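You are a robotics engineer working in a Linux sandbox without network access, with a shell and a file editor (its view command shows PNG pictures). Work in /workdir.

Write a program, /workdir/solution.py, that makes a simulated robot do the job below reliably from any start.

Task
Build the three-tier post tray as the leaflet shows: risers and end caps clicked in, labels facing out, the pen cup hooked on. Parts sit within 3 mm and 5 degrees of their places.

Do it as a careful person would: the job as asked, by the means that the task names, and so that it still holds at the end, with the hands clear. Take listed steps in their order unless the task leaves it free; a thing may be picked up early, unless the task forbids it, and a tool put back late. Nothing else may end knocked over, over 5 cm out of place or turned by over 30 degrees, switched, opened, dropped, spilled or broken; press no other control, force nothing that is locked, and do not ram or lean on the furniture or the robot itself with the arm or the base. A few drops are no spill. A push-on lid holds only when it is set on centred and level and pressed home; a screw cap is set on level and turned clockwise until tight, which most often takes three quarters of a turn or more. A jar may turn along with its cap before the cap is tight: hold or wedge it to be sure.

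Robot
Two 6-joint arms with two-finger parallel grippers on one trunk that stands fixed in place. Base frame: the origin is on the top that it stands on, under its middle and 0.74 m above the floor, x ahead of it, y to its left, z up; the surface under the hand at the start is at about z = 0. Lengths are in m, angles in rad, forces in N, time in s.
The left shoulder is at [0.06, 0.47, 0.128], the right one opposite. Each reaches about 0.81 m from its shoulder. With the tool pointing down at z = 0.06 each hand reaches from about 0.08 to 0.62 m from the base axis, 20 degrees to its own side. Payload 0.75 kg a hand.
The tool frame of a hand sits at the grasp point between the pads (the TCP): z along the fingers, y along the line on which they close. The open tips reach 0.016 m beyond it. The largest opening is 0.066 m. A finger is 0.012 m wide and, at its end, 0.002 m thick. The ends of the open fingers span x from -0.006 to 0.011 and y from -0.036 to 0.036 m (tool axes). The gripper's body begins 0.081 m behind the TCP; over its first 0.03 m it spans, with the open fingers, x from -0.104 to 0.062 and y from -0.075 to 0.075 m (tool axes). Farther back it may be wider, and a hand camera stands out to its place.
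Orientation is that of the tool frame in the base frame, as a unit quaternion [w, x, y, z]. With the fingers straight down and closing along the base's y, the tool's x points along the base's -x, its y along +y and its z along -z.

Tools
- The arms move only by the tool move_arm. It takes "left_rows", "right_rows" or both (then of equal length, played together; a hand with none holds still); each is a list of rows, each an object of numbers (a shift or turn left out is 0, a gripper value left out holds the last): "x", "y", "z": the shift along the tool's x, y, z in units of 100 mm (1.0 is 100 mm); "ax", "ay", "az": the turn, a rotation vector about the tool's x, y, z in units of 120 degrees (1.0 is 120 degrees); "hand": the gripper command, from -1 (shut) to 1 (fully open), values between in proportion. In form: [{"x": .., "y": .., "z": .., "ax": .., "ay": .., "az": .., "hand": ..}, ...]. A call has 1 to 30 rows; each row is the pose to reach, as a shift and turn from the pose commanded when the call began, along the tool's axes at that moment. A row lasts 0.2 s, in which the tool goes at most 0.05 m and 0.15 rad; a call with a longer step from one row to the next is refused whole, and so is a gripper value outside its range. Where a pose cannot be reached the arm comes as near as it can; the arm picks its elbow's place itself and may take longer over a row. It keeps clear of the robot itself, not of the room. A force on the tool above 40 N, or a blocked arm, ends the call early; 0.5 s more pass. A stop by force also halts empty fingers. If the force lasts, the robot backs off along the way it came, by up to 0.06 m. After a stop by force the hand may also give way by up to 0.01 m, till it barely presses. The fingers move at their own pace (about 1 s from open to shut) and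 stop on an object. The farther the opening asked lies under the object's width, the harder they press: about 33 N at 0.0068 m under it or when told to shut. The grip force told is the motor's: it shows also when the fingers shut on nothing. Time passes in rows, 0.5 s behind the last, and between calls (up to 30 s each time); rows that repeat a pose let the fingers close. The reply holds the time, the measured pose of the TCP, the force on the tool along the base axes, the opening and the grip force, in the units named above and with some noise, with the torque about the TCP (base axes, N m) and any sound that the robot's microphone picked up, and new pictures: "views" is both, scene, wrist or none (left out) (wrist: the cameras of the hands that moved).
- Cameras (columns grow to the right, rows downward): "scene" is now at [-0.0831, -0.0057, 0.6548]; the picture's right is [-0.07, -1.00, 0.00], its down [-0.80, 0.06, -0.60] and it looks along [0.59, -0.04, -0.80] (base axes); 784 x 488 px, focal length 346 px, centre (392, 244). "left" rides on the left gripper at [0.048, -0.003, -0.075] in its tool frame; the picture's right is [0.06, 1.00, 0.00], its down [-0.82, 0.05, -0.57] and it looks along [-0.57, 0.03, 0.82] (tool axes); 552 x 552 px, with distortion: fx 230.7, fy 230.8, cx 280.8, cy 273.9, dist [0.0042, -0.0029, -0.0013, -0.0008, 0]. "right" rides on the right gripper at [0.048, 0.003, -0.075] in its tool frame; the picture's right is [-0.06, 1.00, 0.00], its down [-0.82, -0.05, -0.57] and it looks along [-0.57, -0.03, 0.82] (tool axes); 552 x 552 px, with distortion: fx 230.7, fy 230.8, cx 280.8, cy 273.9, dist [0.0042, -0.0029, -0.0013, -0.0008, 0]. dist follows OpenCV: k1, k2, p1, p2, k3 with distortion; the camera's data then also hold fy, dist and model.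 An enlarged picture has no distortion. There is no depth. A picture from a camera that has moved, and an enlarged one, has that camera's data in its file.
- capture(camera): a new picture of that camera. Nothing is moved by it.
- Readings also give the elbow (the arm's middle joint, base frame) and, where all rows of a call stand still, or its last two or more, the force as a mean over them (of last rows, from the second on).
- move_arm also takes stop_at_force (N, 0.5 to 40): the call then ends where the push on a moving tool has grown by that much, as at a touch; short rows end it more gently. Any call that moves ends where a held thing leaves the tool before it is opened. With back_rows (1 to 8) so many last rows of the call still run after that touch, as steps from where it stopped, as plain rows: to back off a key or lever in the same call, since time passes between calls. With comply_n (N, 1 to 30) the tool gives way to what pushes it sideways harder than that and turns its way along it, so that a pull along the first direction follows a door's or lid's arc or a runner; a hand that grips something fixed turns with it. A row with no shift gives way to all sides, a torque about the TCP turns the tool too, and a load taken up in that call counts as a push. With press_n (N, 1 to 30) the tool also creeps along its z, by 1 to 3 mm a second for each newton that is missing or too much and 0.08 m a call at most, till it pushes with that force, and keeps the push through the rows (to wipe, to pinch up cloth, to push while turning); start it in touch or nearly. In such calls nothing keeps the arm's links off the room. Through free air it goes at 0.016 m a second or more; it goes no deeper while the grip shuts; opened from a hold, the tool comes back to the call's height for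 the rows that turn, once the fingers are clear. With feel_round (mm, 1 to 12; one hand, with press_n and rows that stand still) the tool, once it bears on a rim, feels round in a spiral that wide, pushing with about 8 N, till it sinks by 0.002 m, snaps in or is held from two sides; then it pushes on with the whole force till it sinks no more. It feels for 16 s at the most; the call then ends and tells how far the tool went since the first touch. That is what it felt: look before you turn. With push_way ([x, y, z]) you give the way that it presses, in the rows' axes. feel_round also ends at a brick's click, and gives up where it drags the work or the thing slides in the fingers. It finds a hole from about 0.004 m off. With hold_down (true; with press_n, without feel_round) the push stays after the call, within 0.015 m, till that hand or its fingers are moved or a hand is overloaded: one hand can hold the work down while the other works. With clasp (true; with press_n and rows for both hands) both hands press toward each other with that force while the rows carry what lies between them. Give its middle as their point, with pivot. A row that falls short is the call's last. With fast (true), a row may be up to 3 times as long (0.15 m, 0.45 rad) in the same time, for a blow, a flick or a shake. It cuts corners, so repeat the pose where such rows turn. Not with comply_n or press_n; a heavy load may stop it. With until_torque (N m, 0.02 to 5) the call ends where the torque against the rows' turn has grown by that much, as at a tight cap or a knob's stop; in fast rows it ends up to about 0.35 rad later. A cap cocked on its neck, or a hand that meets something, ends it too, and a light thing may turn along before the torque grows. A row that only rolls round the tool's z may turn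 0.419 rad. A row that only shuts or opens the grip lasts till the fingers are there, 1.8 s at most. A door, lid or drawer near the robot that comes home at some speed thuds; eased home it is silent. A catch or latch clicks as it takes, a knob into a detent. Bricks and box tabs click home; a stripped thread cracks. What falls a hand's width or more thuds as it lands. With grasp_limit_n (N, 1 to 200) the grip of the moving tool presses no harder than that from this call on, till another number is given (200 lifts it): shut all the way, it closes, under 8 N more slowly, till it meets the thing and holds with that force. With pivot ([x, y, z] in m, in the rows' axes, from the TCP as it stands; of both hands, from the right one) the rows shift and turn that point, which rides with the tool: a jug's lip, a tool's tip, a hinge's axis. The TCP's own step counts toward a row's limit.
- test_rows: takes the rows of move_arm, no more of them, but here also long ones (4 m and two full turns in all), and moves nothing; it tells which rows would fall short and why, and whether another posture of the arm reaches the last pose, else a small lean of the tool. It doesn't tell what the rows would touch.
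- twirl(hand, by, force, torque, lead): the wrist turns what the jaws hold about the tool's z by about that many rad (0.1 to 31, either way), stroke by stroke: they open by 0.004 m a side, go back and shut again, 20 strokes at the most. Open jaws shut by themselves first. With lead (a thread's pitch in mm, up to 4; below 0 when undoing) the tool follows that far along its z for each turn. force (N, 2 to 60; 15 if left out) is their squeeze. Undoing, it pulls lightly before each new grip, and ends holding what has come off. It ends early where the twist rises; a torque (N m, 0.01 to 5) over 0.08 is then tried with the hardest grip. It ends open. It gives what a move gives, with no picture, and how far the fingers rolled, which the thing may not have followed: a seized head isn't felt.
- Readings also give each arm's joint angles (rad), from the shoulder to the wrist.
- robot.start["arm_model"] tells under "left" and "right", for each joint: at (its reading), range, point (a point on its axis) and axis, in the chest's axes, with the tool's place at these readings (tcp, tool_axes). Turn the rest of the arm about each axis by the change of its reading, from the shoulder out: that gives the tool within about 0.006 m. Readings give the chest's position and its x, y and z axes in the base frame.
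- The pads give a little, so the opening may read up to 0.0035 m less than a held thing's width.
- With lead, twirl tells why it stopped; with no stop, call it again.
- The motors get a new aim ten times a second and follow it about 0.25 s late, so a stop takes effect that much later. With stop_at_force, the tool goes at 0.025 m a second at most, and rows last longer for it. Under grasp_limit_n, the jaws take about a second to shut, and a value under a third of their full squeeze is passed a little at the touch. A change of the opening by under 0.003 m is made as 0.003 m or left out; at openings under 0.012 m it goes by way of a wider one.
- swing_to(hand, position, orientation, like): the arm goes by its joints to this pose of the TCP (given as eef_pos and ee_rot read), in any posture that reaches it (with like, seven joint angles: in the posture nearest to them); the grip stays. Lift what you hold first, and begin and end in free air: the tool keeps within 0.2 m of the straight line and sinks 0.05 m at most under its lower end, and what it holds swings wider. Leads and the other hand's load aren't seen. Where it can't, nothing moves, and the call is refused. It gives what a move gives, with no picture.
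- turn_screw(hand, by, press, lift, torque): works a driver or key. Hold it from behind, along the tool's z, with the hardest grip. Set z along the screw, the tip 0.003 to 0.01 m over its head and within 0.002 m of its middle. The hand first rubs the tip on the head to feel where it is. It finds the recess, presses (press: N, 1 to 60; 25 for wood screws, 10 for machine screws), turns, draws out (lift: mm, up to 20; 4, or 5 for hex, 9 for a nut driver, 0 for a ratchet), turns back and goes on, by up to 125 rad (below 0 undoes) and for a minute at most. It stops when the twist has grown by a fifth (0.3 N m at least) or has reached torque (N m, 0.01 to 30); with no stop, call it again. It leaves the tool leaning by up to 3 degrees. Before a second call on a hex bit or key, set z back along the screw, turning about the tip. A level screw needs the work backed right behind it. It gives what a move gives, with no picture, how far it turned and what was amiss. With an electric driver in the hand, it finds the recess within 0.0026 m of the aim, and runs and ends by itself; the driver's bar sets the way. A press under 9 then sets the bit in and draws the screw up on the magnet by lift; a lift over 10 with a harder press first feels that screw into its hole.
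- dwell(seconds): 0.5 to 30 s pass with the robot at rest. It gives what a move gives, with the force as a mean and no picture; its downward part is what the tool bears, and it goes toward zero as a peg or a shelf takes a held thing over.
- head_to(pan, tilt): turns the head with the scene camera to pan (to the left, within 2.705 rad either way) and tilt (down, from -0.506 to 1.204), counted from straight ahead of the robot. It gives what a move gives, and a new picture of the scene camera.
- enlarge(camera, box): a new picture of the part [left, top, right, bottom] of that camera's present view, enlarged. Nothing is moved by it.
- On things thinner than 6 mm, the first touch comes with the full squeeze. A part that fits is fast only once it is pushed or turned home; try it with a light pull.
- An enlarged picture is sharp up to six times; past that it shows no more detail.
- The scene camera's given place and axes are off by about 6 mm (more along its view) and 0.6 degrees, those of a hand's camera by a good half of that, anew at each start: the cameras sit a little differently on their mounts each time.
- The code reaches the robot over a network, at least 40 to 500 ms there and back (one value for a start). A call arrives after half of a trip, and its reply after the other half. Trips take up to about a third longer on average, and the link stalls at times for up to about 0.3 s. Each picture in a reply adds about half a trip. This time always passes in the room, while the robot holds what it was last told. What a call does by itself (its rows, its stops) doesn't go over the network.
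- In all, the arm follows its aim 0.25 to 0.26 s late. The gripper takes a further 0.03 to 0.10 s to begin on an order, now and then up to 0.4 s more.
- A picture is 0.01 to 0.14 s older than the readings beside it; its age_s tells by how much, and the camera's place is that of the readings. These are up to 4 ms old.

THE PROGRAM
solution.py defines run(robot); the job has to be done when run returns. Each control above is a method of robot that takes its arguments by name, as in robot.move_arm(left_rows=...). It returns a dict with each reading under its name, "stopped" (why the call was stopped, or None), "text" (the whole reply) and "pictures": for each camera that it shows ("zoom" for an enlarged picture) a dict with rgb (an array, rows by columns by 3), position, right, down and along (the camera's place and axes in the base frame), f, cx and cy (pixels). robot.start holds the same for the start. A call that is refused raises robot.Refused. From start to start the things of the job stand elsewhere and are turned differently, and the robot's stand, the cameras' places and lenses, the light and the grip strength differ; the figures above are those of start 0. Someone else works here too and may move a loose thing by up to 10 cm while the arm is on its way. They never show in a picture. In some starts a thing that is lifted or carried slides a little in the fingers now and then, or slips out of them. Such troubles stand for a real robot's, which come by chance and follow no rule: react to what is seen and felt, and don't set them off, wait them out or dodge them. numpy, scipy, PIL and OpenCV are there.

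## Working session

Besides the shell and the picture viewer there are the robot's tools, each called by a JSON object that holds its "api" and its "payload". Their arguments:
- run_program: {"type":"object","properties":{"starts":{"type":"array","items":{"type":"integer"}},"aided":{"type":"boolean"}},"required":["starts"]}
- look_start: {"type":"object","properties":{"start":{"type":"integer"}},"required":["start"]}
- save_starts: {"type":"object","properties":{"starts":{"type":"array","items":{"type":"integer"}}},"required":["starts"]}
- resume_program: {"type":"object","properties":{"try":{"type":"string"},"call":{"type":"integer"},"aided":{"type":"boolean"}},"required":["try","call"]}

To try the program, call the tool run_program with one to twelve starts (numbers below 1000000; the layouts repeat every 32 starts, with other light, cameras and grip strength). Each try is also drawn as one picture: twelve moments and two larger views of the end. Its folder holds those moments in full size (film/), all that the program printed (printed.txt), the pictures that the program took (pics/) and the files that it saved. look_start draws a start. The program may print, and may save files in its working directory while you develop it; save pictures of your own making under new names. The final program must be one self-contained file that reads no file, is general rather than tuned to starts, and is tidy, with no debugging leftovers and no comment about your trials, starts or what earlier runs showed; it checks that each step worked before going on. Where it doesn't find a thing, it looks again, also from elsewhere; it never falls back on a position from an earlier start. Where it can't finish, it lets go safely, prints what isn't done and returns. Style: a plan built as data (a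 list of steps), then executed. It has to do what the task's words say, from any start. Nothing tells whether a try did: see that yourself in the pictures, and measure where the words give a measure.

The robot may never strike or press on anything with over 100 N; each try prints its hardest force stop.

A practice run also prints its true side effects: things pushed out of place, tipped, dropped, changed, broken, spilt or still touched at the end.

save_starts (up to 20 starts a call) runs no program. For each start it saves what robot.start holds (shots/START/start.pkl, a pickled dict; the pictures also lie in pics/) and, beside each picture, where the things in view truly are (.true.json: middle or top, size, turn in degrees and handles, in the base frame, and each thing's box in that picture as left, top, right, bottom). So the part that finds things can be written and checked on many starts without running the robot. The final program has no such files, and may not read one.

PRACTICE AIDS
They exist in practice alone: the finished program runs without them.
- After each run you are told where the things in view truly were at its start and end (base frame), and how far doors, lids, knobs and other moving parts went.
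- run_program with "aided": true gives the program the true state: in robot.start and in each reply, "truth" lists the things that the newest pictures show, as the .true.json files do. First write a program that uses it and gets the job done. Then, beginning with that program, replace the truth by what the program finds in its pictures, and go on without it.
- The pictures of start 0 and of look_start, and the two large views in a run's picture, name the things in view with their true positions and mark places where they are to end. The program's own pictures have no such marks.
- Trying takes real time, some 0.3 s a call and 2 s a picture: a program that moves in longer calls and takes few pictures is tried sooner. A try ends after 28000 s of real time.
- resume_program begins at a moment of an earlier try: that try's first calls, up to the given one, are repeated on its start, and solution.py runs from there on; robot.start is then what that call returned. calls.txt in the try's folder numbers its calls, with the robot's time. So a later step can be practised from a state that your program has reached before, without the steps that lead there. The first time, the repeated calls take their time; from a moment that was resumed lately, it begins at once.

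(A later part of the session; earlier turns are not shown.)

```bash
cd /workdir && cat src/j_job.py
```

```text
# ---------------------------------------------------------------- the plan

@dataclass
class Step:
    """Fit a part whose name begins so into a seat on the carrier; with no carrier, set it out on the table."""

    what: str
    carrier: str = None
    seat: np.ndarray = None
    part: Part = None
    done: bool = False


def leaflet_steps():
    label, tier = place(0, -78.5, 8), place(z=TRAY_HEIGHT + RISER_LENGTH)

    def risers(tray):
        return [Step("riser", tray, place(x, y, TRAY_HEIGHT + RISER_LENGTH / 2)) for x, y in BOSSES]

    return [
        Step("black tray"),
        *risers("black tray"), Step("green label", "black tray", label),
        Step("blue tray", "black tray", tier),
        *risers("blue tray"), Step("yellow label", "blue tray", label),
        Step("orange tray", "blue tray", tier),
        Step("red label", "orange tray", label), *(Step("divider", "orange tray", place(x, 0, 3)) for x in GUIDES),
        Step("pen cup", "orange tray", place(135.8, 0, TRAY_HEIGHT - 67.4)),
        *(Step("end cap", "orange tray", place(x, y, TRAY_HEIGHT)) for x, y in BOSSES),
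    ]


# ---------------------------------------------------------------- carrying the plan out

BETWEEN_THE_ARMS = place(265, 40, FOOT_HEIGHT, -25)
ATTEMPTS = 14


class Job:
    def __init__(self, robot):
        self.cell = Cell(robot)
        self.world, self.parts = self.cell.world, self.cell.parts
        self.site = self.reserved = self.trouble = self.reviewed = None
        self.shaken = False

    def prepare(self):
        """Parks the arms, finds all things, ties the cameras to the arms and chooses where to build."""
        cell = self.cell
        cell.link.call("head_to", pan=0.0, tilt=0.95)
        self.review()
        for arm in cell.arms:
            cell.calibrate(arm)
        missing = [part.name for part in self.parts.values() if not part.known and part.shape.radius > 0.05]
        if missing:
            raise Stopped("not found: " + ", ".join(missing))
        for name in ("rack", "stand"):
            view = peek(cell, self.parts[name].middle, RING[::3] * 0.08 + 0.25 * UP)
            if view:
                cell.fit([view], [self.parts[name]])
        self.choose_site()
        return True

    def loose(self):
        return [part for part in self.cell.movables if part.kind not in TRAYS]

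    def choose_site(self):
        tray, loose = self.parts["black tray"], self.loose()
        fixed, small = floor_without(self.cell, [tray, *loose]), [Floor([footprint(part)]) for part in loose]
        moves = lattice((-60, -90, -35), (60, 90, 35), 5)
        sites = np.array([shift(x * MM, y * MM) @ BETWEEN_THE_ARMS @ rz(turn * DEG) for x, y, turn in moves])
        points = tray.shape.dots[tray.shape.dots[:, 2] < 0.001]
        points = np.vstack([cv2.convexHull(tray.shape.hull[:, :2].astype(np.float32))[:, 0], points[::4, :2],
                            points[np.abs(points[:, 1]) > 0.079, :2]])
        points = points @ sites[:, :2, :2].transpose(0, 2, 1) + sites[:, None, :2, 3]
        prices = ((moves / (30, 45, 20)) ** 2).sum(1) + (0.015 / np.maximum(fixed.room(points) - 0.008, 1e-4)) ** 2
        prices += sum(1.0 * (floor.room(points) < 0.03) for floor in small)
        self.site = sites[prices.argmin()]
        self.reserved = [footprint(tray, self.site)]
        log("site", moves[prices.argmin()], prices.min(), fixed.room(points[prices.argmin()]))

    def review(self):
        """With both arms parked, looks over the table, checks what has changed or is in doubt and finds what is lost."""
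        cell, parts = self.cell, [part for part in self.parts.values() if not part.bottom.parent]
        if self.reviewed == cell.link.moves and not any(part.lost or part.doubted for part in parts):
            return
        cell.park()
        view = cell.capture()
        for part in parts:
            if part.lost or part.known and (part.doubted or not (part.parent and part.fitted) and self.stirred(part, view)):
                self.find(part)
        cell.fit([view], [])
        sketch, self.reviewed = Sketch(cell, view, 2), cell.link.moves
        for part in parts:
            part.backdrop = sketch if part.known else part.backdrop

    def stirred(self, part, view):
        """Whether the overview has changed where it showed a thing."""
        if part.backdrop is None:
            return True
        then = part.backdrop
        at = (then.which == then.things.index(part)) & view.clear(then.pixels)
        pixels = then.pixels[at]
        if len(pixels):
            now = view.render(self.world.things, pixels)[0]
            pixels = pixels[now == self.world.things.index(part)]
        if len(pixels) < 4:
            return False
        gaps = np.linalg.norm(tone(view.sample(view.tones(0.8), pixels)) - tone(view.sample(then.view.tones(0.8), pixels)), axis=1)
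        return (gaps > 2.5).mean() > (0.04 if part.shape.radius > 0.09 else 0.2)

    def find(self, part):
        """Looks for a thing from the head; then, if it is missing or in doubt, with the hands' cameras."""
        cell = self.cell
        if part.origin:
            self.world.put(part, *part.origin, doubt(1.5, 1, 2, 2))
        there = locate(cell, part, cell.overview)
        if not there and (there is False or part.doubted) and cell.board.known and part.searches < 3:
            part.searches += 1
            spots = [np.array([x, y, 0]) for x in (0.47, 0.2) for y in (0, -0.28, 0.28)]
            for spot in [part.middle] * part.known + sorted(spots, key=lambda spot: norm(spot - part.middle)):
                view = peek(cell, spot, np.vstack([RING[::2] * 0.1 + height * UP for height in (0.26, 0.36)]))
                if view:
                    cell.fit([view], [])
                    verdict = locate(cell, part, view)
                    there = there if verdict is None else verdict
                    if there is not False:
                        break
            cell.park()
        part.lost, part.doubted, part.origin = there is False, False, None
        log("found", part.name, there, twist(part.world) * U6)

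    def read(self, label):
        """Makes sure which face of a label bears the text."""
        for side in (1, -1):
            if not label.read:
                ways = [apply(pose(label.world[:3, :3]), (x, y * side, 0)) for x in (-0.04, 0, 0.04) for y in (0.1, -0.1)]
                view = peek(self.cell, label.middle, [way + height * UP for way in ways[::1 if side > 0 else 2]
                                                      for height in (0.15, 0.2)])
                if view:
                    self.cell.fit([view], [label])
                    read_label(self.cell, label, self.cell.enlarge(view, apply(label.world, label.shape.corners), 3))
        if not label.read:
            raise Stopped(f"the {label.name}'s text does not show")

    def lay(self, part, grasp, wary):
        log("== lay", part.name, grasp.arm.side, twist(grasp.tool) * U6, grasp.cost, twist(grasp.end) * U6)
        part.moves += 1
        take(self.cell, part, grasp, wary)
        set_down(self.cell, grasp.arm, grasp.end)

    def goal(self, part):
        """Where a part will end, or one like it."""
        where, steps = np.eye(4), leaflet_steps()
        step = next(step for step in steps[::-1] if part.name.startswith(step.what))
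        while step.carrier:
            where = step.seat @ where
            step = next(each for each in steps if each.what == step.carrier)
        return (self.parts["black tray"].world if self.parts["black tray"].fitted else self.site) @ where

    def shift_aside(self, part, wary, goal, fitting=True):
        """Lays a part down where it is better to take, or else first moves a neighbour that is in the hand's way."""
        grasp = way_round(self.cell, part, goal, self.reserved, fitting)
        if grasp:
            return self.lay(part, grasp, wary)
        near = [other for other in self.loose() if 0 < norm(other.middle - part.middle) < part.shape.radius + 0.12]
        for other in near:
            other.lost = True
        helps = near and way_round(self.cell, part, goal, self.reserved, fitting)
        for other in near:
            other.lost = False
        for other in sorted(near if helps else [], key=lambda other: norm(other.middle - part.middle)):
            reserved = self.reserved + [part.middle + RING * (part.shape.radius + 0.06)]
            grasp = way_round(self.cell, other, self.goal(other), reserved, True)
            if grasp:
                return self.lay(other, grasp, wary)
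        raise Blocked(f"no hand gets at the {part.name}")

    def set_out(self, step, wary):
        """Clears the site and sets the bottom tray on it."""
        tray = step.part = self.parts[step.what]
        off = twist(inv(self.site) @ tray.world)
        if norm(off[:2]) < 0.012 and abs(off[5]) < 7 * DEG:
            tray.fitted = True
            return True
        near = [part for part in self.loose() if Floor(self.reserved).room(footprint(part)) < 0.025]
        for part in near:
            grasp = way_round(self.cell, part, self.goal(part), self.reserved, True)
            if grasp:
                return self.lay(part, grasp, wary)
        if near:
            return self.shift_aside(near[0], wary, self.goal(near[0]))
        if floor_without(self.cell, [tray]).room(apply(self.site, tray.shape.dots)) < 0.008:
            return self.choose_site()
        grasp = choose_grasp(self.cell, tray, [self.site])
        return self.lay(tray, grasp, wary) if grasp else self.shift_aside(tray, wary, self.site, False)

    def seated(self, step):
        """Looks at the step's part and tells whether it sits in its seat."""
        part, carrier = step.part, self.parts[step.carrier]
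        (due, share), _ = self.cell.watch(part, carrier)
        if due > 10 and share < 0.12 and not part.clicked:
            part.doubted = True
            self.find(part)
        miss = misfit(part, carrier, step.seat)
        log("  seated", due, share, miss.ravel())
        return part.known and (part.clicked or max(np.abs(miss[:, :2]).max(), miss[:, 2].max()) < 2.6)

    def finish(self, step):
        """Presses home a part that has been let go in its seat and has yet to click, and checks that it sits."""
        part, carrier = step.part, self.parts[step.carrier]
        if part.kind in (RISER, CAP) and not part.clicked and part.presses < 3:
            part.presses += 1
            return press(self.cell, part, 24 + 6 * min(part.presses, 2))
        part.fitted = self.seated(step)
        if part.clicked:
            goals = carrier.world @ step.seat @ np.array(part.kind.turns)
            self.world.put(part, min(goals, key=lambda goal: norm(twist(inv(goal) @ part.world))), carrier,
                           doubt(0.3, 0.3, 0.4, 0))
        elif part.known:
            self.world.put(part, part.world, carrier if part.fitted else None, doubt(1, 1, 0.5, 0.5))
        return part.fitted

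    def fit(self, step, wary):
        """Does the next thing toward getting a part into the step's seat; tells whether it is there."""
        cell, carrier = self.cell, self.parts[step.carrier]
        if not carrier.known:
            raise Stopped(f"the {carrier.name} is not in sight")
        if step.part and step.part.known and step.part.parent is carrier:
            return self.finish(step)
        goal = carrier.world @ step.seat
        parts = [part for part in self.world.things if part.name.startswith(step.what) and not part.fitted]
        if not parts:
            raise Stopped(f"no {step.what} is in sight")
        parts.sort(key=lambda part: norm(part.middle - goal[:3, 3]))
        parts = [part for part in parts if part.parent is None] + [part for part in parts if part.parent][:3]
        if not parts[0].read:
            return self.read(parts[0])
        grasps = [(choose_grasp(cell, part, [goal], fitting=True), part) for part in parts]
        grasp, step.part = min(grasps, key=lambda pair: pair[0].cost - 3 * (pair[1].parent is None) if pair[0] else np.inf)
        if not grasp:
            return self.shift_aside(step.part, wary, goal)
        detour = grasp.cost > 5 and way_round(cell, step.part, goal, self.reserved, True)
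        if detour and detour.cost + 1 + step.part.moves < grasp.cost:
            return self.lay(step.part, detour, wary)
        log("== fit", step.part.name, grasp.arm.side, twist(grasp.tool) * U6, grasp.opening, grasp.cost)
        take(cell, step.part, grasp, wary)
        insert(cell, grasp.arm, carrier, step.seat, wary)

    def recover(self):
        """After a mishap: notes where it was, frees the hands of what they no longer hold and draws them up."""
        for arm in self.cell.arms:
            if arm.held and not arm.holding:
                log("dropped", arm.held.name, arm.opening)
                self.world.put(arm.held, arm.held.world, None, np.zeros(6))
                arm.held.lost, arm.held = True, None
            if not arm.parked:
                arm.shunned.append(arm.joints)
                arm.trim, arm.anchored = np.clip(arm.trim, -0.015, 0.015), False
                if not arm.held:
                    arm.grip(min(arm.opening + 0.01, WIDEST))
                with suppress(Stopped):
                    arm.move(shift(z=0.025) @ arm.hand.world, learn=0)

    def put_away(self, arm):
        """Frees a hand of its part: into the holder that it came from, on the table, or as a last resort anywhere."""
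        cell, part = self.cell, arm.held
        where, holder = part.origin
        arm.releases = max(arm.releases + 1, 4 * isinstance(self.trouble, Misheld))
        if holder and arm.releases < 2:
            return insert(cell, arm, holder, inv(holder.world) @ where, False)
        if arm.releases < 4:
            poses, prices = free_poses(cell, part, self.reserved)
            if not arm.grasp.fitting:
                poses, prices = np.vstack([poses, [arm.grasp.end]]), np.append(prices, -2)
            tools = poses[:, None] @ np.array(part.kind.turns) @ inv(part.local)
            found = first_free(cell, arm, tools, ease(arm, tools, part.kind) + prices[:, None], [arm.grasp.opening],
                               [part], need=-0.003)
            if found:
                return set_down(cell, arm, poses[found[1][0]])
        return put_back(cell, arm) if arm.releases < 6 else let_down(cell, arm)

    def advance(self, step, troubles):
        """One move toward a step; tells whether the step is done."""
        arm, wary = self.cell.holder, troubles < 2
        if not arm:
            self.review()
            return self.fit(step, wary) if step.carrier else self.set_out(step, wary)
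        hopeless = arm.releases or troubles % 5 == 0 or isinstance(self.trouble, Blocked)
        if arm.held is not step.part or not arm.grasp.fitting or hopeless:
            return self.put_away(arm)
        if self.parts[step.carrier].bottom.doubted:
            self.review()
        return insert(self.cell, arm, self.parts[step.carrier], step.seat, wary)

    def clear_hands(self):
        if self.cell.holder:
            return self.put_away(self.cell.holder)
        self.cell.park()
        return True

    def persist(self, action):
        """Repeats an action until it reports success, recovering from mishaps; tells whether it did."""
        troubles, self.trouble = 0, None
        for arm in self.cell.arms:
            arm.shunned = []
        for _ in range(3 * ATTEMPTS):
            try:
                if self.shaken:
                    self.shaken = False
                    self.recover()
                if action(troubles):
                    return True
            except (Stopped, self.cell.link.robot.Refused, ValueError, cv2.error) as trouble:
                print("Trouble:", trouble)
                troubles, self.trouble, self.shaken = troubles + 1, trouble, True
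                if troubles == ATTEMPTS:
                    break
        return False


def run(robot):
    steps, job = leaflet_steps(), Job(robot)
    last_look = [step for step in steps if step.what.endswith(("label", "divider", "cup"))]
    if job.persist(lambda _: job.prepare()):
        for step in steps + last_look:
            step.done = job.persist(lambda troubles: job.advance(step, troubles))
            log("#### step", step.what, step.done)
            if not step.done and step.what.endswith(("tray", "riser")):
                break
    job.persist(lambda _: job.clear_hands())
    undone = [step.what + (f" on the {step.carrier}" if step.carrier else "") for step in steps
              if not step.done or step.part.kind in (RISER, CAP) and not step.part.clicked]
    print("Not done: " + "; ".join(undone) if undone else "The post tray is built.")
```

```bash
cd /workdir && cat src/c_vision.py src/h_grasp.py
```

```text
# ---------------------------------------------------------------- fitting shapes to pictures

class Frame:
    """A pose that rides on a parent frame (None: the table). With a shape, it is a thing that shows."""

    def __init__(self, name, local, parent=None, shape=None, shiny=False):
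        self.name, self.local, self.parent, self.shape, self.shiny = name, local, parent, shape, shiny
        self.lost = False

    @property
    def known(self):
        return not self.lost and (self.parent is None or self.parent.known)

    @property
    def world(self):
        return self.local if self.parent is None else self.parent.world @ self.local

    def put(self, world, parent=None):
        self.parent = parent
        self.local = world if parent is None else inv(parent.world) @ world

    def rides(self, other):
        return self is other or (self.parent is not None and self.parent.rides(other))


class View:
    """An undistorted picture, the frame of its camera, and the pixels that the robot itself covers."""

    def __init__(self, picture, camera):
        self.camera, self.rgb = camera, np.ascontiguousarray(picture["rgb"])
        self.f = float(picture["f"])
        self.centre = np.array([picture["cx"] - 0.5, picture["cy"] - 0.5])
        self.size = np.array(self.rgb.shape[1::-1])
        if picture.get("dist") is not None:
            lens = np.array([[self.f, 0, self.centre[0]], [0, picture["fy"], self.centre[1]], [0, 0, 1]])
            plain = np.array([[self.f, 0, self.centre[0]], [0, self.f, self.centre[1]], [0, 0, 1]])
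            maps = cv2.initUndistortRectifyMap(lens, np.array(picture["dist"], float), None, plain,
                                               tuple(self.size), cv2.CV_32FC1)
            self.rgb = cv2.remap(self.rgb, *maps, cv2.INTER_CUBIC, borderMode=cv2.BORDER_REPLICATE)
        self.covered = np.zeros(self.rgb.shape[:2], np.uint8)
        self.blurred = {}

    def tones(self, blur):
        if blur not in self.blurred:
            self.blurred[blur] = cv2.GaussianBlur(self.rgb.astype(np.float32), (0, 0), blur)
        return self.blurred[blur]

    def pixels(self, points):
        local = apply(inv(self.camera.world), points)
        depth = local[..., 2:]
        return local[..., :2] / np.maximum(depth, 1e-4) * self.f + self.centre, depth[..., 0]

    def rays(self, pixels):
        flat = (np.asarray(pixels, float) - self.centre) / self.f
        return np.concatenate([flat, np.ones_like(flat[..., :1])], -1) @ self.camera.world[:3, :3].T

    def on_level(self, pixels, height):
        eye, rays = self.camera.world[:3, 3], self.rays(pixels)
        return eye + rays * ((height - eye[2]) / rays[..., 2:])

    def clear(self, pixels, margin=2):
        inside = ((pixels >= margin) & (pixels < self.size - 1 - margin)).all(-1)
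        whole = np.clip(np.rint(pixels), 0, self.size - 1).astype(int)
        return inside & (self.covered[whole[..., 1], whole[..., 0]] == 0)

    def sample(self, image, pixels):
        pixels = np.asarray(pixels, np.float32)
        grid = pixels.reshape(len(pixels), -1, 2)
        values = cv2.remap(image, grid[..., 0], grid[..., 1], cv2.INTER_LINEAR, borderMode=cv2.BORDER_REPLICATE)
        return values.reshape(pixels.shape[:-1] + image.shape[2:])

    def bounds(self, thing):
        pixels, depth = self.pixels(apply(thing.world, thing.shape.corners))
        if depth.max() < 0.01:
            return np.full(2, -2.0), np.full(2, -1.0)
        if depth.min() < 0.01:
            return np.zeros(2), self.size * 1.0
        return pixels.min(0), pixels.max(0)

    def shows(self, thing):
        low, high = self.bounds(thing)
        return bool((high > 0).all() and (low < self.size).all())

    def render(self, things, pixels):
        """Thing number (-1: none), solid number, depth and expected colour at these pixels."""
        eye, rays = self.camera.world[:3, 3], self.rays(pixels)
        count = len(pixels)
        which, solid, depth = np.full(count, -1), np.zeros(count, int), np.full(count, np.inf)
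        colour = np.tile(np.array(TABLE_RGB, float), (count, 1))
        for number, thing in enumerate(things):
            low, high = self.bounds(thing)
            at = np.nonzero(((pixels >= low) & (pixels <= high)).all(1))[0]
            if len(at):
                world = thing.world
                origin, ways = apply(inv(world), eye), rays[at] @ world[:3, :3]
                hit, owner, normal = thing.shape.cast(origin, ways)
                nearer = hit < depth[at]
                at, ways, hit, owner, normal = (each[nearer] for each in (at, ways, hit, owner, normal))
                which[at], solid[at], depth[at] = number, owner, hit
                colour[at] = thing.shape.shade(owner, origin + ways * hit[:, None], normal, units(ways), world[2, :3])
        return which, solid, depth, colour


def tone(rgb):
    return np.sqrt(np.maximum(rgb, 0) + 8)


def lengths(vectors):
    return np.linalg.norm(vectors, axis=-1) + 1e-9


def units(vectors):
    return vectors / lengths(vectors)[..., None]


class Edges:
    """The edges that some things should show in a view, each with the colour steps found across it."""

    STEPS = 15

    def __init__(self, view, things, wanted, scale):
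        self.view, self.things, self.scale = view, [t for t in things if view.shows(t)], scale
        self.count = 0
        camera = view.camera.world
        eye = camera[:3, 3]
        found = []
        for number, thing in enumerate(self.things):
            if thing in wanted:
                world = thing.world
                points, tangents, solids = thing.shape.edges(apply(inv(world), eye), (3.5 + 1.2 * scale) / view.f)
                found.append((points, apply(world, points), tangents @ world[:3, :3].T, solids,
                              np.full(len(points), number)))
        if not found:
            return
        local, points, tangents, solids, owners = (np.concatenate(part) for part in zip(*found))
        pixels, depth = view.pixels(points)
        along = view.pixels(points + tangents * 1e-4)[0] - pixels
        along /= np.linalg.norm(along, axis=1)[:, None] + 1e-12
        across = along[:, ::-1] * (1, -1)
        probe = 0.2 + 0.7 * scale
        keep = np.nonzero((depth > 0.02) & view.clear(pixels + across * 2 * probe) &
                          view.clear(pixels - across * 2 * probe))[0]
        if not len(keep):
            return
        offsets = np.array([-0.1, 0.1, -probe, probe])[:, None, None]
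        which, solid, hit, colour = view.render(self.things, (pixels[keep] + offsets * across[keep]).reshape(-1, 2))
        which, solid, hit = which.reshape(4, -1), solid.reshape(4, -1), hit.reshape(4, -1)
        colour = tone(colour).reshape(4, -1, 3)
        step = colour[3] - colour[2]
        contrast = np.linalg.norm(step, axis=1)
        shiny = np.array([t.shiny for t in self.things] + [False])[which[2:]].any(0)
        mine = which == owners[keep]
        seen = (hit[:2] > depth[keep] * (1 - 2 / view.f) - 0.3 * MM).all(0)
        seen &= (mine[:2] & (solid[:2] == solids[keep])).any(0) & mine[2:].any(0)
        seen &= (((colour[1] - colour[0]) * step).sum(1) > 0.6 * contrast) & (contrast > 0.9)
        seen &= (mine[2:] | (hit[2:] > depth[keep] - 4 * MM)).all(0)
        keep = keep[seen]
        self.count = len(keep)
        if not self.count:
            return
        self.local, self.owners, self.solids = local[keep], owners[keep], solids[keep]
        self.pixels, self.across = pixels[keep], across[keep]
        self.outline = (which[0] != which[1])[seen]
        self.spots = np.arange(-self.STEPS, self.STEPS + 1) * scale * 0.4
        image = view.tones(round(0.3 + 0.45 * scale, 2))
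        strip = self.pixels[:, None] + self.spots[:, None] * self.across[:, None]
        values = sum(view.sample(image, strip + k * (1 + 0.4 * scale) * along[keep][:, None]) for k in (-1, 0, 1)) / 3
        tones, tint = tone(values), (units(colour[3]) - units(colour[2]))[seen]
        middle = values[:, self.STEPS - 5:self.STEPS + 6].mean(1, keepdims=True)
        slopes = 2 * np.gradient(values ** 2 / (2 * middle.clip(1)), axis=1) / tone(middle)
        by_light = np.einsum("nsc,nc->ns", units(slopes), units(step[seen])).clip(0, 1) ** 3
        by_hue = np.einsum("nsc,nc->ns", np.gradient(units(tones), axis=1), units(tint))
        by_hue = (by_hue * lengths(tones) / (0.25 * lengths(np.gradient(tones, axis=1)))).clip(0, 1) ** 2
        tinted = np.clip((lengths(tint)[:, None] - 0.06) / 0.08, 0, 1)
        black = colour[2:, seen].max(2).min(0)[:, None] < tone(66)
        agreement = np.maximum(tinted * by_hue + (1 - tinted) * by_light, black * by_light)
        answer = lengths(slopes) * np.where(shiny[seen, None], 0.6, agreement)
        left, middle, right = answer[:, :-2], answer[:, 1:-1], answer[:, 2:]
        peak = (middle > left) & (middle >= right) & view.clear(strip[:, 1:-1], 0)
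        peak[:, [0, -1]] = False
        expected = np.where(shiny, 2.0, np.minimum(contrast, 6))[seen, None]
        self.strength = np.where(peak, np.clip((middle - 0.25) / (0.4 * expected), 0, 1), 0)
        self.places = self.spots[1:-1] + 0.2 * scale * (left - right) / np.minimum(left - 2 * middle + right, -1e-9) * peak
        self.trust = np.clip(expected[:, 0] / 5, 0.25, 1) * np.where(self.outline, 1, 0.6)

    def points(self):
        worlds = np.array([t.world for t in self.things])[self.owners]
        return np.einsum("nij,nj->ni", worlds[:, :3, :3], self.local) + worlds[:, :3, 3]

    def match(self, spread):
        """How far each edge lies from the steps near it, and how well it is matched (0 to 1)."""
        points = self.points()
        pixels, depth = self.view.pixels(points)
        gaps = self.places - ((pixels - self.pixels) * self.across).sum(1)[:, None]
        weights = self.strength * np.exp(-0.5 * (gaps / spread) ** 2)
        total = weights.sum(1)
        return points, pixels, depth, (weights * gaps).sum(1) / (total + 1e-9), weights.max(1)

    def equations(self, spread):
        """For each thing, the normal equations of its small motion against the camera, in the table's axes."""
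        points, pixels, depth, gap, quality = self.match(spread)
        slant = -((pixels - self.view.centre) * self.across).sum(1) / self.view.f
        push = np.column_stack([self.across, slant]) @ self.view.camera.world[:3, :3].T * (self.view.f / depth[:, None])
        rows = np.hstack([push, np.cross(points, push)])
        weight = self.trust * quality / (quality + 0.15) * np.minimum(self.strength.max(1) * 2, 1) / self.scale ** 2
        for number in np.unique(self.owners):
            mine = self.owners == number
            weighted = rows[mine].T * weight[mine]
            matrix = weighted @ rows[mine]
            soften = np.linalg.inv(np.eye(6) + matrix * doubt(0.12, 0.12, 0, 0) ** 2)
            yield self.things[number], soften @ matrix, soften @ weighted @ gap[mine]

    def support(self, thing):
        """Weighted number of a thing's edge points that should show, and of those that do."""
        if not self.count or thing not in self.things:
            return 0.0, 0.0
        mine = self.owners == self.things.index(thing)
        quality = self.match(1.0 * self.scale)[4]
        return float(self.trust[mine].sum()), float((self.trust * quality)[mine].sum())


class World:
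    """All frames, with the joint covariance of their small errors along and about their own axes."""

    def __init__(self):
        self.frames, self.spread, self.edges = [], np.zeros((0, 0)), []

    @property
    def things(self):
        return [frame for frame in self.frames if frame.shape and frame.known]

    def add(self, frame, unsure, axes=None):
        self.frames.append(frame)
        self.spread = np.pad(self.spread, (0, 6))
        self.loosen(frame, unsure, axes)
        return frame

    def slot(self, frame):
        first = 6 * self.frames.index(frame)
        return slice(first, first + 6)

    def loosen(self, frame, unsure, axes=None):
        """Adds doubt, given in the axes of a pose or else in those of the table."""
        turn = np.kron(np.eye(2), frame.world[:3, :3].T @ (np.eye(3) if axes is None else axes[:3, :3]))
        at = self.slot(frame)
        self.spread[at, at] += turn * unsure ** 2 @ turn.T

    def put(self, frame, where, parent, unsure, axes=None):
        frame.put(where, parent)
        frame.lost = False
        self.spread[self.slot(frame)] = self.spread[:, self.slot(frame)] = 0
        self.loosen(frame, unsure, axes)

    def turn(self, frame, motion):
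        """Turns a frame about its own origin, keeping its doubt."""
        at, back = self.slot(frame), np.kron(np.eye(2), motion[:3, :3].T)
        frame.local = frame.local @ motion
        self.spread[at] = back @ self.spread[at]
        self.spread[:, at] = self.spread[:, at] @ back.T

    def saved(self):
        return [(frame.local, frame.parent, frame.lost) for frame in self.frames], self.spread.copy()

    def restore(self, saved):
        for frame, state in zip(self.frames, saved[0]):
            frame.local, frame.parent, frame.lost = state
        self.spread = saved[1].copy()

    def lever(self, frame):
        """How the errors of all frames move this one."""
        rows = np.zeros((6, len(self.spread)))
        while frame is not None:
            world, part = frame.world, rows[:, self.slot(frame)]
            part[:3, :3] = part[3:, 3:] = world[:3, :3]
            part[:3, 3:] = np.cross(world[:3, 3], world[:3, :3].T).T
            frame = frame.parent
        return rows

    def unsure(self, thing, other):
        """Largest standard deviation of a corner of the thing as seen from the other frame."""
        lever = self.lever(thing) - self.lever(other)
        spread = lever @ self.spread @ lever.T
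        rows = np.array([np.hstack([np.eye(3), np.cross(corner, np.eye(3))])
                         for corner in apply(thing.world, thing.shape.corners)])
        return math.sqrt(max(np.einsum("kij,jl,kil->ki", rows, spread, rows).max(), 0))

    def fit(self, views, wanted, coarsest, scenery=None):
        """Moves the frames until the edges of the wanted things lie on the colour steps in the views."""
        starts, size = [frame.local for frame in self.frames], len(self.spread)
        drift, spread, scenery = np.zeros(size), self.spread, scenery or self.things
        for scale in np.geomspace(max(coarsest, 1), 1, 2 + round(math.log(max(coarsest, 1), 2))):
            self.edges = [edges for edges in (Edges(view, scenery, wanted, scale) for view in views) if edges.count]
            if not self.edges:
                break
            levers = {frame: self.lever(frame) for frame in [*wanted, *(view.camera for view in views)]}
            for width in (2.5, 1.7, 1.2, 0.9, 0.8):
                parts = [(levers[thing] - levers[edges.view.camera], matrix, pull)
                         for edges in self.edges for thing, matrix, pull in edges.equations(width * scale)]
                lever = np.vstack([part[0] for part in parts])
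                matrix, pull = block_diag(*(part[1] for part in parts)), np.concatenate([part[2] for part in parts])
                cross = self.spread @ lever.T
                gain = np.linalg.solve(np.eye(len(pull)) + lever @ cross @ matrix, cross.T).T
                drift = gain @ (pull + matrix @ (lever @ drift))
                for frame, start, part in zip(self.frames, starts, drift.reshape(-1, 6)):
                    frame.local = start @ untwist(part) if part.any() else start
            spread = self.spread - gain @ matrix @ cross.T
        self.spread = (spread + spread.T) / 2

    def support(self, *things):
        """After a fit: how many edge points of these things should show, and the share of them that does."""
        due, met = np.sum([(0, 0)] + [edges.support(thing) for edges in self.edges for thing in things], axis=0)
        return float(due), float(met / max(due, 1e-9))


def doubt(level, height, tilt, turn):
    """Standard deviations in mm and degrees as a six-vector."""
    return np.array([level * MM, level * MM, height * MM, tilt * DEG, tilt * DEG, turn * DEG])


def camera_pose(picture):
    axes = np.column_stack([picture["right"], picture["down"], picture["along"]])
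    u, _, v = np.linalg.svd(axes)
    return pose(u @ v, picture["position"])


# ---------------------------------------------------------------- choosing grasps

HOVER = 0.035 * UP
BACKS = [(back * MM, spread * MM) for spread in (20, 10) for back in (0, 4, 8, 11, 13, 14.5, 16, 17.5)]
PALM_CORNERS = np.array([(-0.104, 0, -0.081), (0.062, 0, -0.081), (0.064, 0, -0.064)])


@dataclass
class Grasp:
    """An arm, the pose of its hand in a part's frame, the part's width there, and where the part is to go."""

    arm: Arm
    tool: np.ndarray
    width: float
    opening: float
    start: np.ndarray
    end: np.ndarray
    fitting: bool
    cost: float


def grips(kind, fitting):
    """All poses of a hand on a kind of part, with the width and the price of each."""
    most = 11 if fitting or kind in TRAYS else 17 if kind is RISER else 31
    rows = [(place(*point) @ CLOSING[axis] @ rz(flip * DEG) @ ry(math.pi - tilt), width * MM, worse)
            for point, axis, width, worse in kind.holds if worse < 1 or not fitting
            for flip in (0, 180)[:1 if len(kind.turns) > 2 else 2] for tilt in np.arange(-most, most + 1) * 0.1]
    return (np.array(column) for column in zip(*rows))


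def ease(arm, tools, kind=FIXED, lift=HOVER):
    """The price of each pose of a hand with a kind of part, reached from above; infinite where it cannot be."""
    prices = np.full(tools.shape[:-2], np.inf)
    fair = (tools[..., 2, 2] < -0.42) & (np.abs(tools[..., 2, 1]) < 0.3)
    fair &= (tools[..., 2, :3] @ PALM_CORNERS.T).min(-1) + tools[..., 2, 3] > -0.003
    tools = tools[fair]
    slant = np.arctan2(-tools[:, 2, 0], -tools[:, 2, 2])
    price = np.maximum(arm.price(tools), arm.price(shift(*lift) @ tools))
    price += (np.maximum(lengths(tools[:, :2, 3] - arm.mount[:2, 3]) - 0.75 + 0.35 * kind.mass, 0) / 0.02) ** 2
    prices[fair] = np.nan_to_num(price + (slant - kind.tilt) ** 2 + 2 * np.minimum(slant - kind.tilt, 0) ** 2, nan=np.inf)
    return prices


def hold_prices(arm, kind, poses, tools, lift=HOVER):
    """For each pose of a part and each grip, the price of the best way to hold it so."""
    return ease(arm, np.array(poses)[:, None, None] @ (np.array(kind.turns) @ tools[:, None]), kind, lift).min(2)


def first_free(cell, arm, tools, prices, openings, skip=(), lift=HOVER, need=0.0012):
    """Price and index of the best pose in which the hand touches nothing, with a price on small gaps."""
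    best = None
    for index in zip(*np.unravel_index(np.argsort(prices, axis=None)[:10], prices.shape)):
        if prices[index] >= (best[0] if best else np.inf):
            break
        gap = np.inf
        for way, opening in [(0 * lift, opening) for opening in openings] + [(lift, openings[0])]:
            if gap >= need:
                gap = min(gap, cell.clearance(arm, arm.solve(shift(*way) @ tools[index]), opening, skip=skip))
        if gap >= need and (not best or prices[index] + need / gap < best[0]):
            best = prices[index] + need / gap, index
    return best


def choose_grasp(cell, part, ends, prices=(0.0,), fitting=False, skip=()):
    """The best grasp to take a part to one of some poses, where the skipped things will be gone; or else None."""
    kind, turns, ends = part.kind, np.array(part.kind.turns), np.array(ends)
    tools, widths, worse = grips(kind, fitting)
    lift = kind.approach(ends[0]) if fitting else HOVER
    bounds = np.array([worse + hold_prices(arm, kind, [part.world], tools)[0] +
                       (hold_prices(arm, kind, ends, tools, lift) + np.array(prices)[:, None]).min(0) for arm in cell.arms])
    best = None
    for side, number in zip(*np.unravel_index(np.argsort(bounds, axis=None), bounds.shape)):
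        arm, width = cell.arms[side], widths[number]
        if bounds[side, number] + 0.15 >= (best.cost if best else np.inf):
            break
        for back, spread in BACKS:
            extra = worse[number] + (back / (0.006 if kind in TRAYS else 0.025)) ** 2 + 60 * (0.02 - spread)
            if best and bounds[side, number] - worse[number] + extra + 0.1 >= best.cost:
                continue
            tool, opening = tools[number] @ shift(z=-back), min(width + spread, WIDEST)
            starts, finals = part.world @ turns @ tool, ends[:, None] @ turns @ tool
            start = first_free(cell, arm, starts, ease(arm, starts, kind), [opening])
            final = start and first_free(cell, arm, finals, ease(arm, finals, kind, lift) + np.array(prices)[:, None],
                                         [opening, width + 0.004], (part, *skip), lift)
            if final and (not best or extra + start[0] + final[0] < best.cost):
                best = Grasp(arm, tool, width, opening, turns[start[1]], ends[final[1][0]], fitting,
                             extra + start[0] + final[0])
    return best


class Floor:
    """A map of the bare table: how far each point is from the nearest thing."""

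    CELL = 0.003

    def __init__(self, footprints):
        taken = np.ones(np.ceil(np.ptp(WORK_AREA, axis=0) / self.CELL).astype(int)[::-1], np.uint8)
        for points in footprints:
            cv2.fillConvexPoly(taken, cv2.convexHull(np.rint((points[:, :2] - WORK_AREA[0]) / self.CELL).astype(np.int32)), 0)
        self.map = (ndimage.distance_transform_edt(taken) - ndimage.distance_transform_edt(1 - taken)) * self.CELL

    def room(self, points):
        """The least distance of the points along the last axis but one."""
        cells = np.clip(np.rint((points[..., :2] - WORK_AREA[0]) / self.CELL), 0, np.array(self.map.shape[::-1]) - 1)
        return self.map[cells[..., 1].astype(int), cells[..., 0].astype(int)].min(-1)


def footprint(thing, where=None):
    return apply(thing.world if where is None else where, thing.shape.hull)


def floor_without(cell, parts):
    things = [thing for thing in cell.world.things + [cell.board] if not any(thing.rides(part) for part in parts)]
    return Floor([footprint(thing) for thing in things] + cell.fixtures[0].shape.hulls)


def free_poses(cell, part, reserved):
    """Poses in which a part can be laid down on the bare table, away from the reserved floor, with their prices."""
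    floor, spots = floor_without(cell, [part]), lattice((0.1, -0.36, 0), (0.54, 0.36, 0), 0.015)
    radius, big = part.shape.radius, part.kind in TRAYS
    room, apart = floor.room(spots[:, None]), 1.0 if big else Floor(reserved).room(spots[:, None])
    prices = 0.03 / np.maximum(room - radius * (0.4 if big else 1), 1e-4) + 0.06 / np.maximum(apart - radius, 1e-4)
    prices = prices + 1.5 * np.linalg.norm(spots - part.middle, axis=1)
    poses, costs = [], []
    for _ in range(7):
        spot, price = spots[prices.argmin()], prices.min()
        prices[np.linalg.norm(spots - spot, axis=1) < (0.03 if big else 0.09)] = np.inf
        for rest in part.kind.rests[:4]:
            for yaw in np.arange(0, 360, 15) * DEG:
                where = part.resting(rz(yaw) @ rest, spot)
                if price < 6 and lean(rest) < 2 and floor.room(apply(where, part.shape.dots)) > 0.012:
                    poses.append(where)
                    costs.append(price)
    return np.reshape(poses, (-1, 4, 4)), np.array(costs)


def way_round(cell, part, goal, reserved, fitting):
    """A grasp to lay a part down so that it gets to its goal from there with the fewest further grasps."""
    kind, turns = part.kind, np.array(part.kind.turns)
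    poses, prices = free_poses(cell, part, reserved)
    if not len(poses):
        return None

    def table(places, fitting):
        tools, _, worse = grips(kind, fitting)
        return np.hstack([hold_prices(arm, kind, places, tools) + worse / 2 for arm in cell.arms])

    def last(arm, tool, width, worse):
        tools, lift = goal @ turns @ tool @ shift(z=-0.013), kind.approach(goal)
        found = first_free(cell, arm, tools, ease(arm, tools, kind, lift), [width + 0.01], cell.movables, lift)
        return found[0] + worse / 2 if found else np.inf

    loose = table(poses, False)
    direct = (table(poses, fitting) + [last(arm, *grip) for arm in cell.arms for grip in zip(*grips(kind, fitting))]).min(1)
    totals, home, proven = (table([part.world], False) + loose).min(1) + prices + direct, (part.world, part.parent), 0
    direct += 3
    for index in np.argsort(totals)[:min(30, np.isfinite(totals).sum())]:
        if proven < 4:
            part.put(poses[index])
            onward = choose_grasp(cell, part, [goal], fitting=fitting, skip=cell.movables)
            direct[index], proven = (onward.cost, proven + 1) if onward else (direct[index] + 9, proven)
    part.put(*home)
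    further = np.array([((row + loose).min(1) + prices + direct).min() for row in loose]) + 4
    return choose_grasp(cell, part, poses, prices + np.minimum(direct, further))
```

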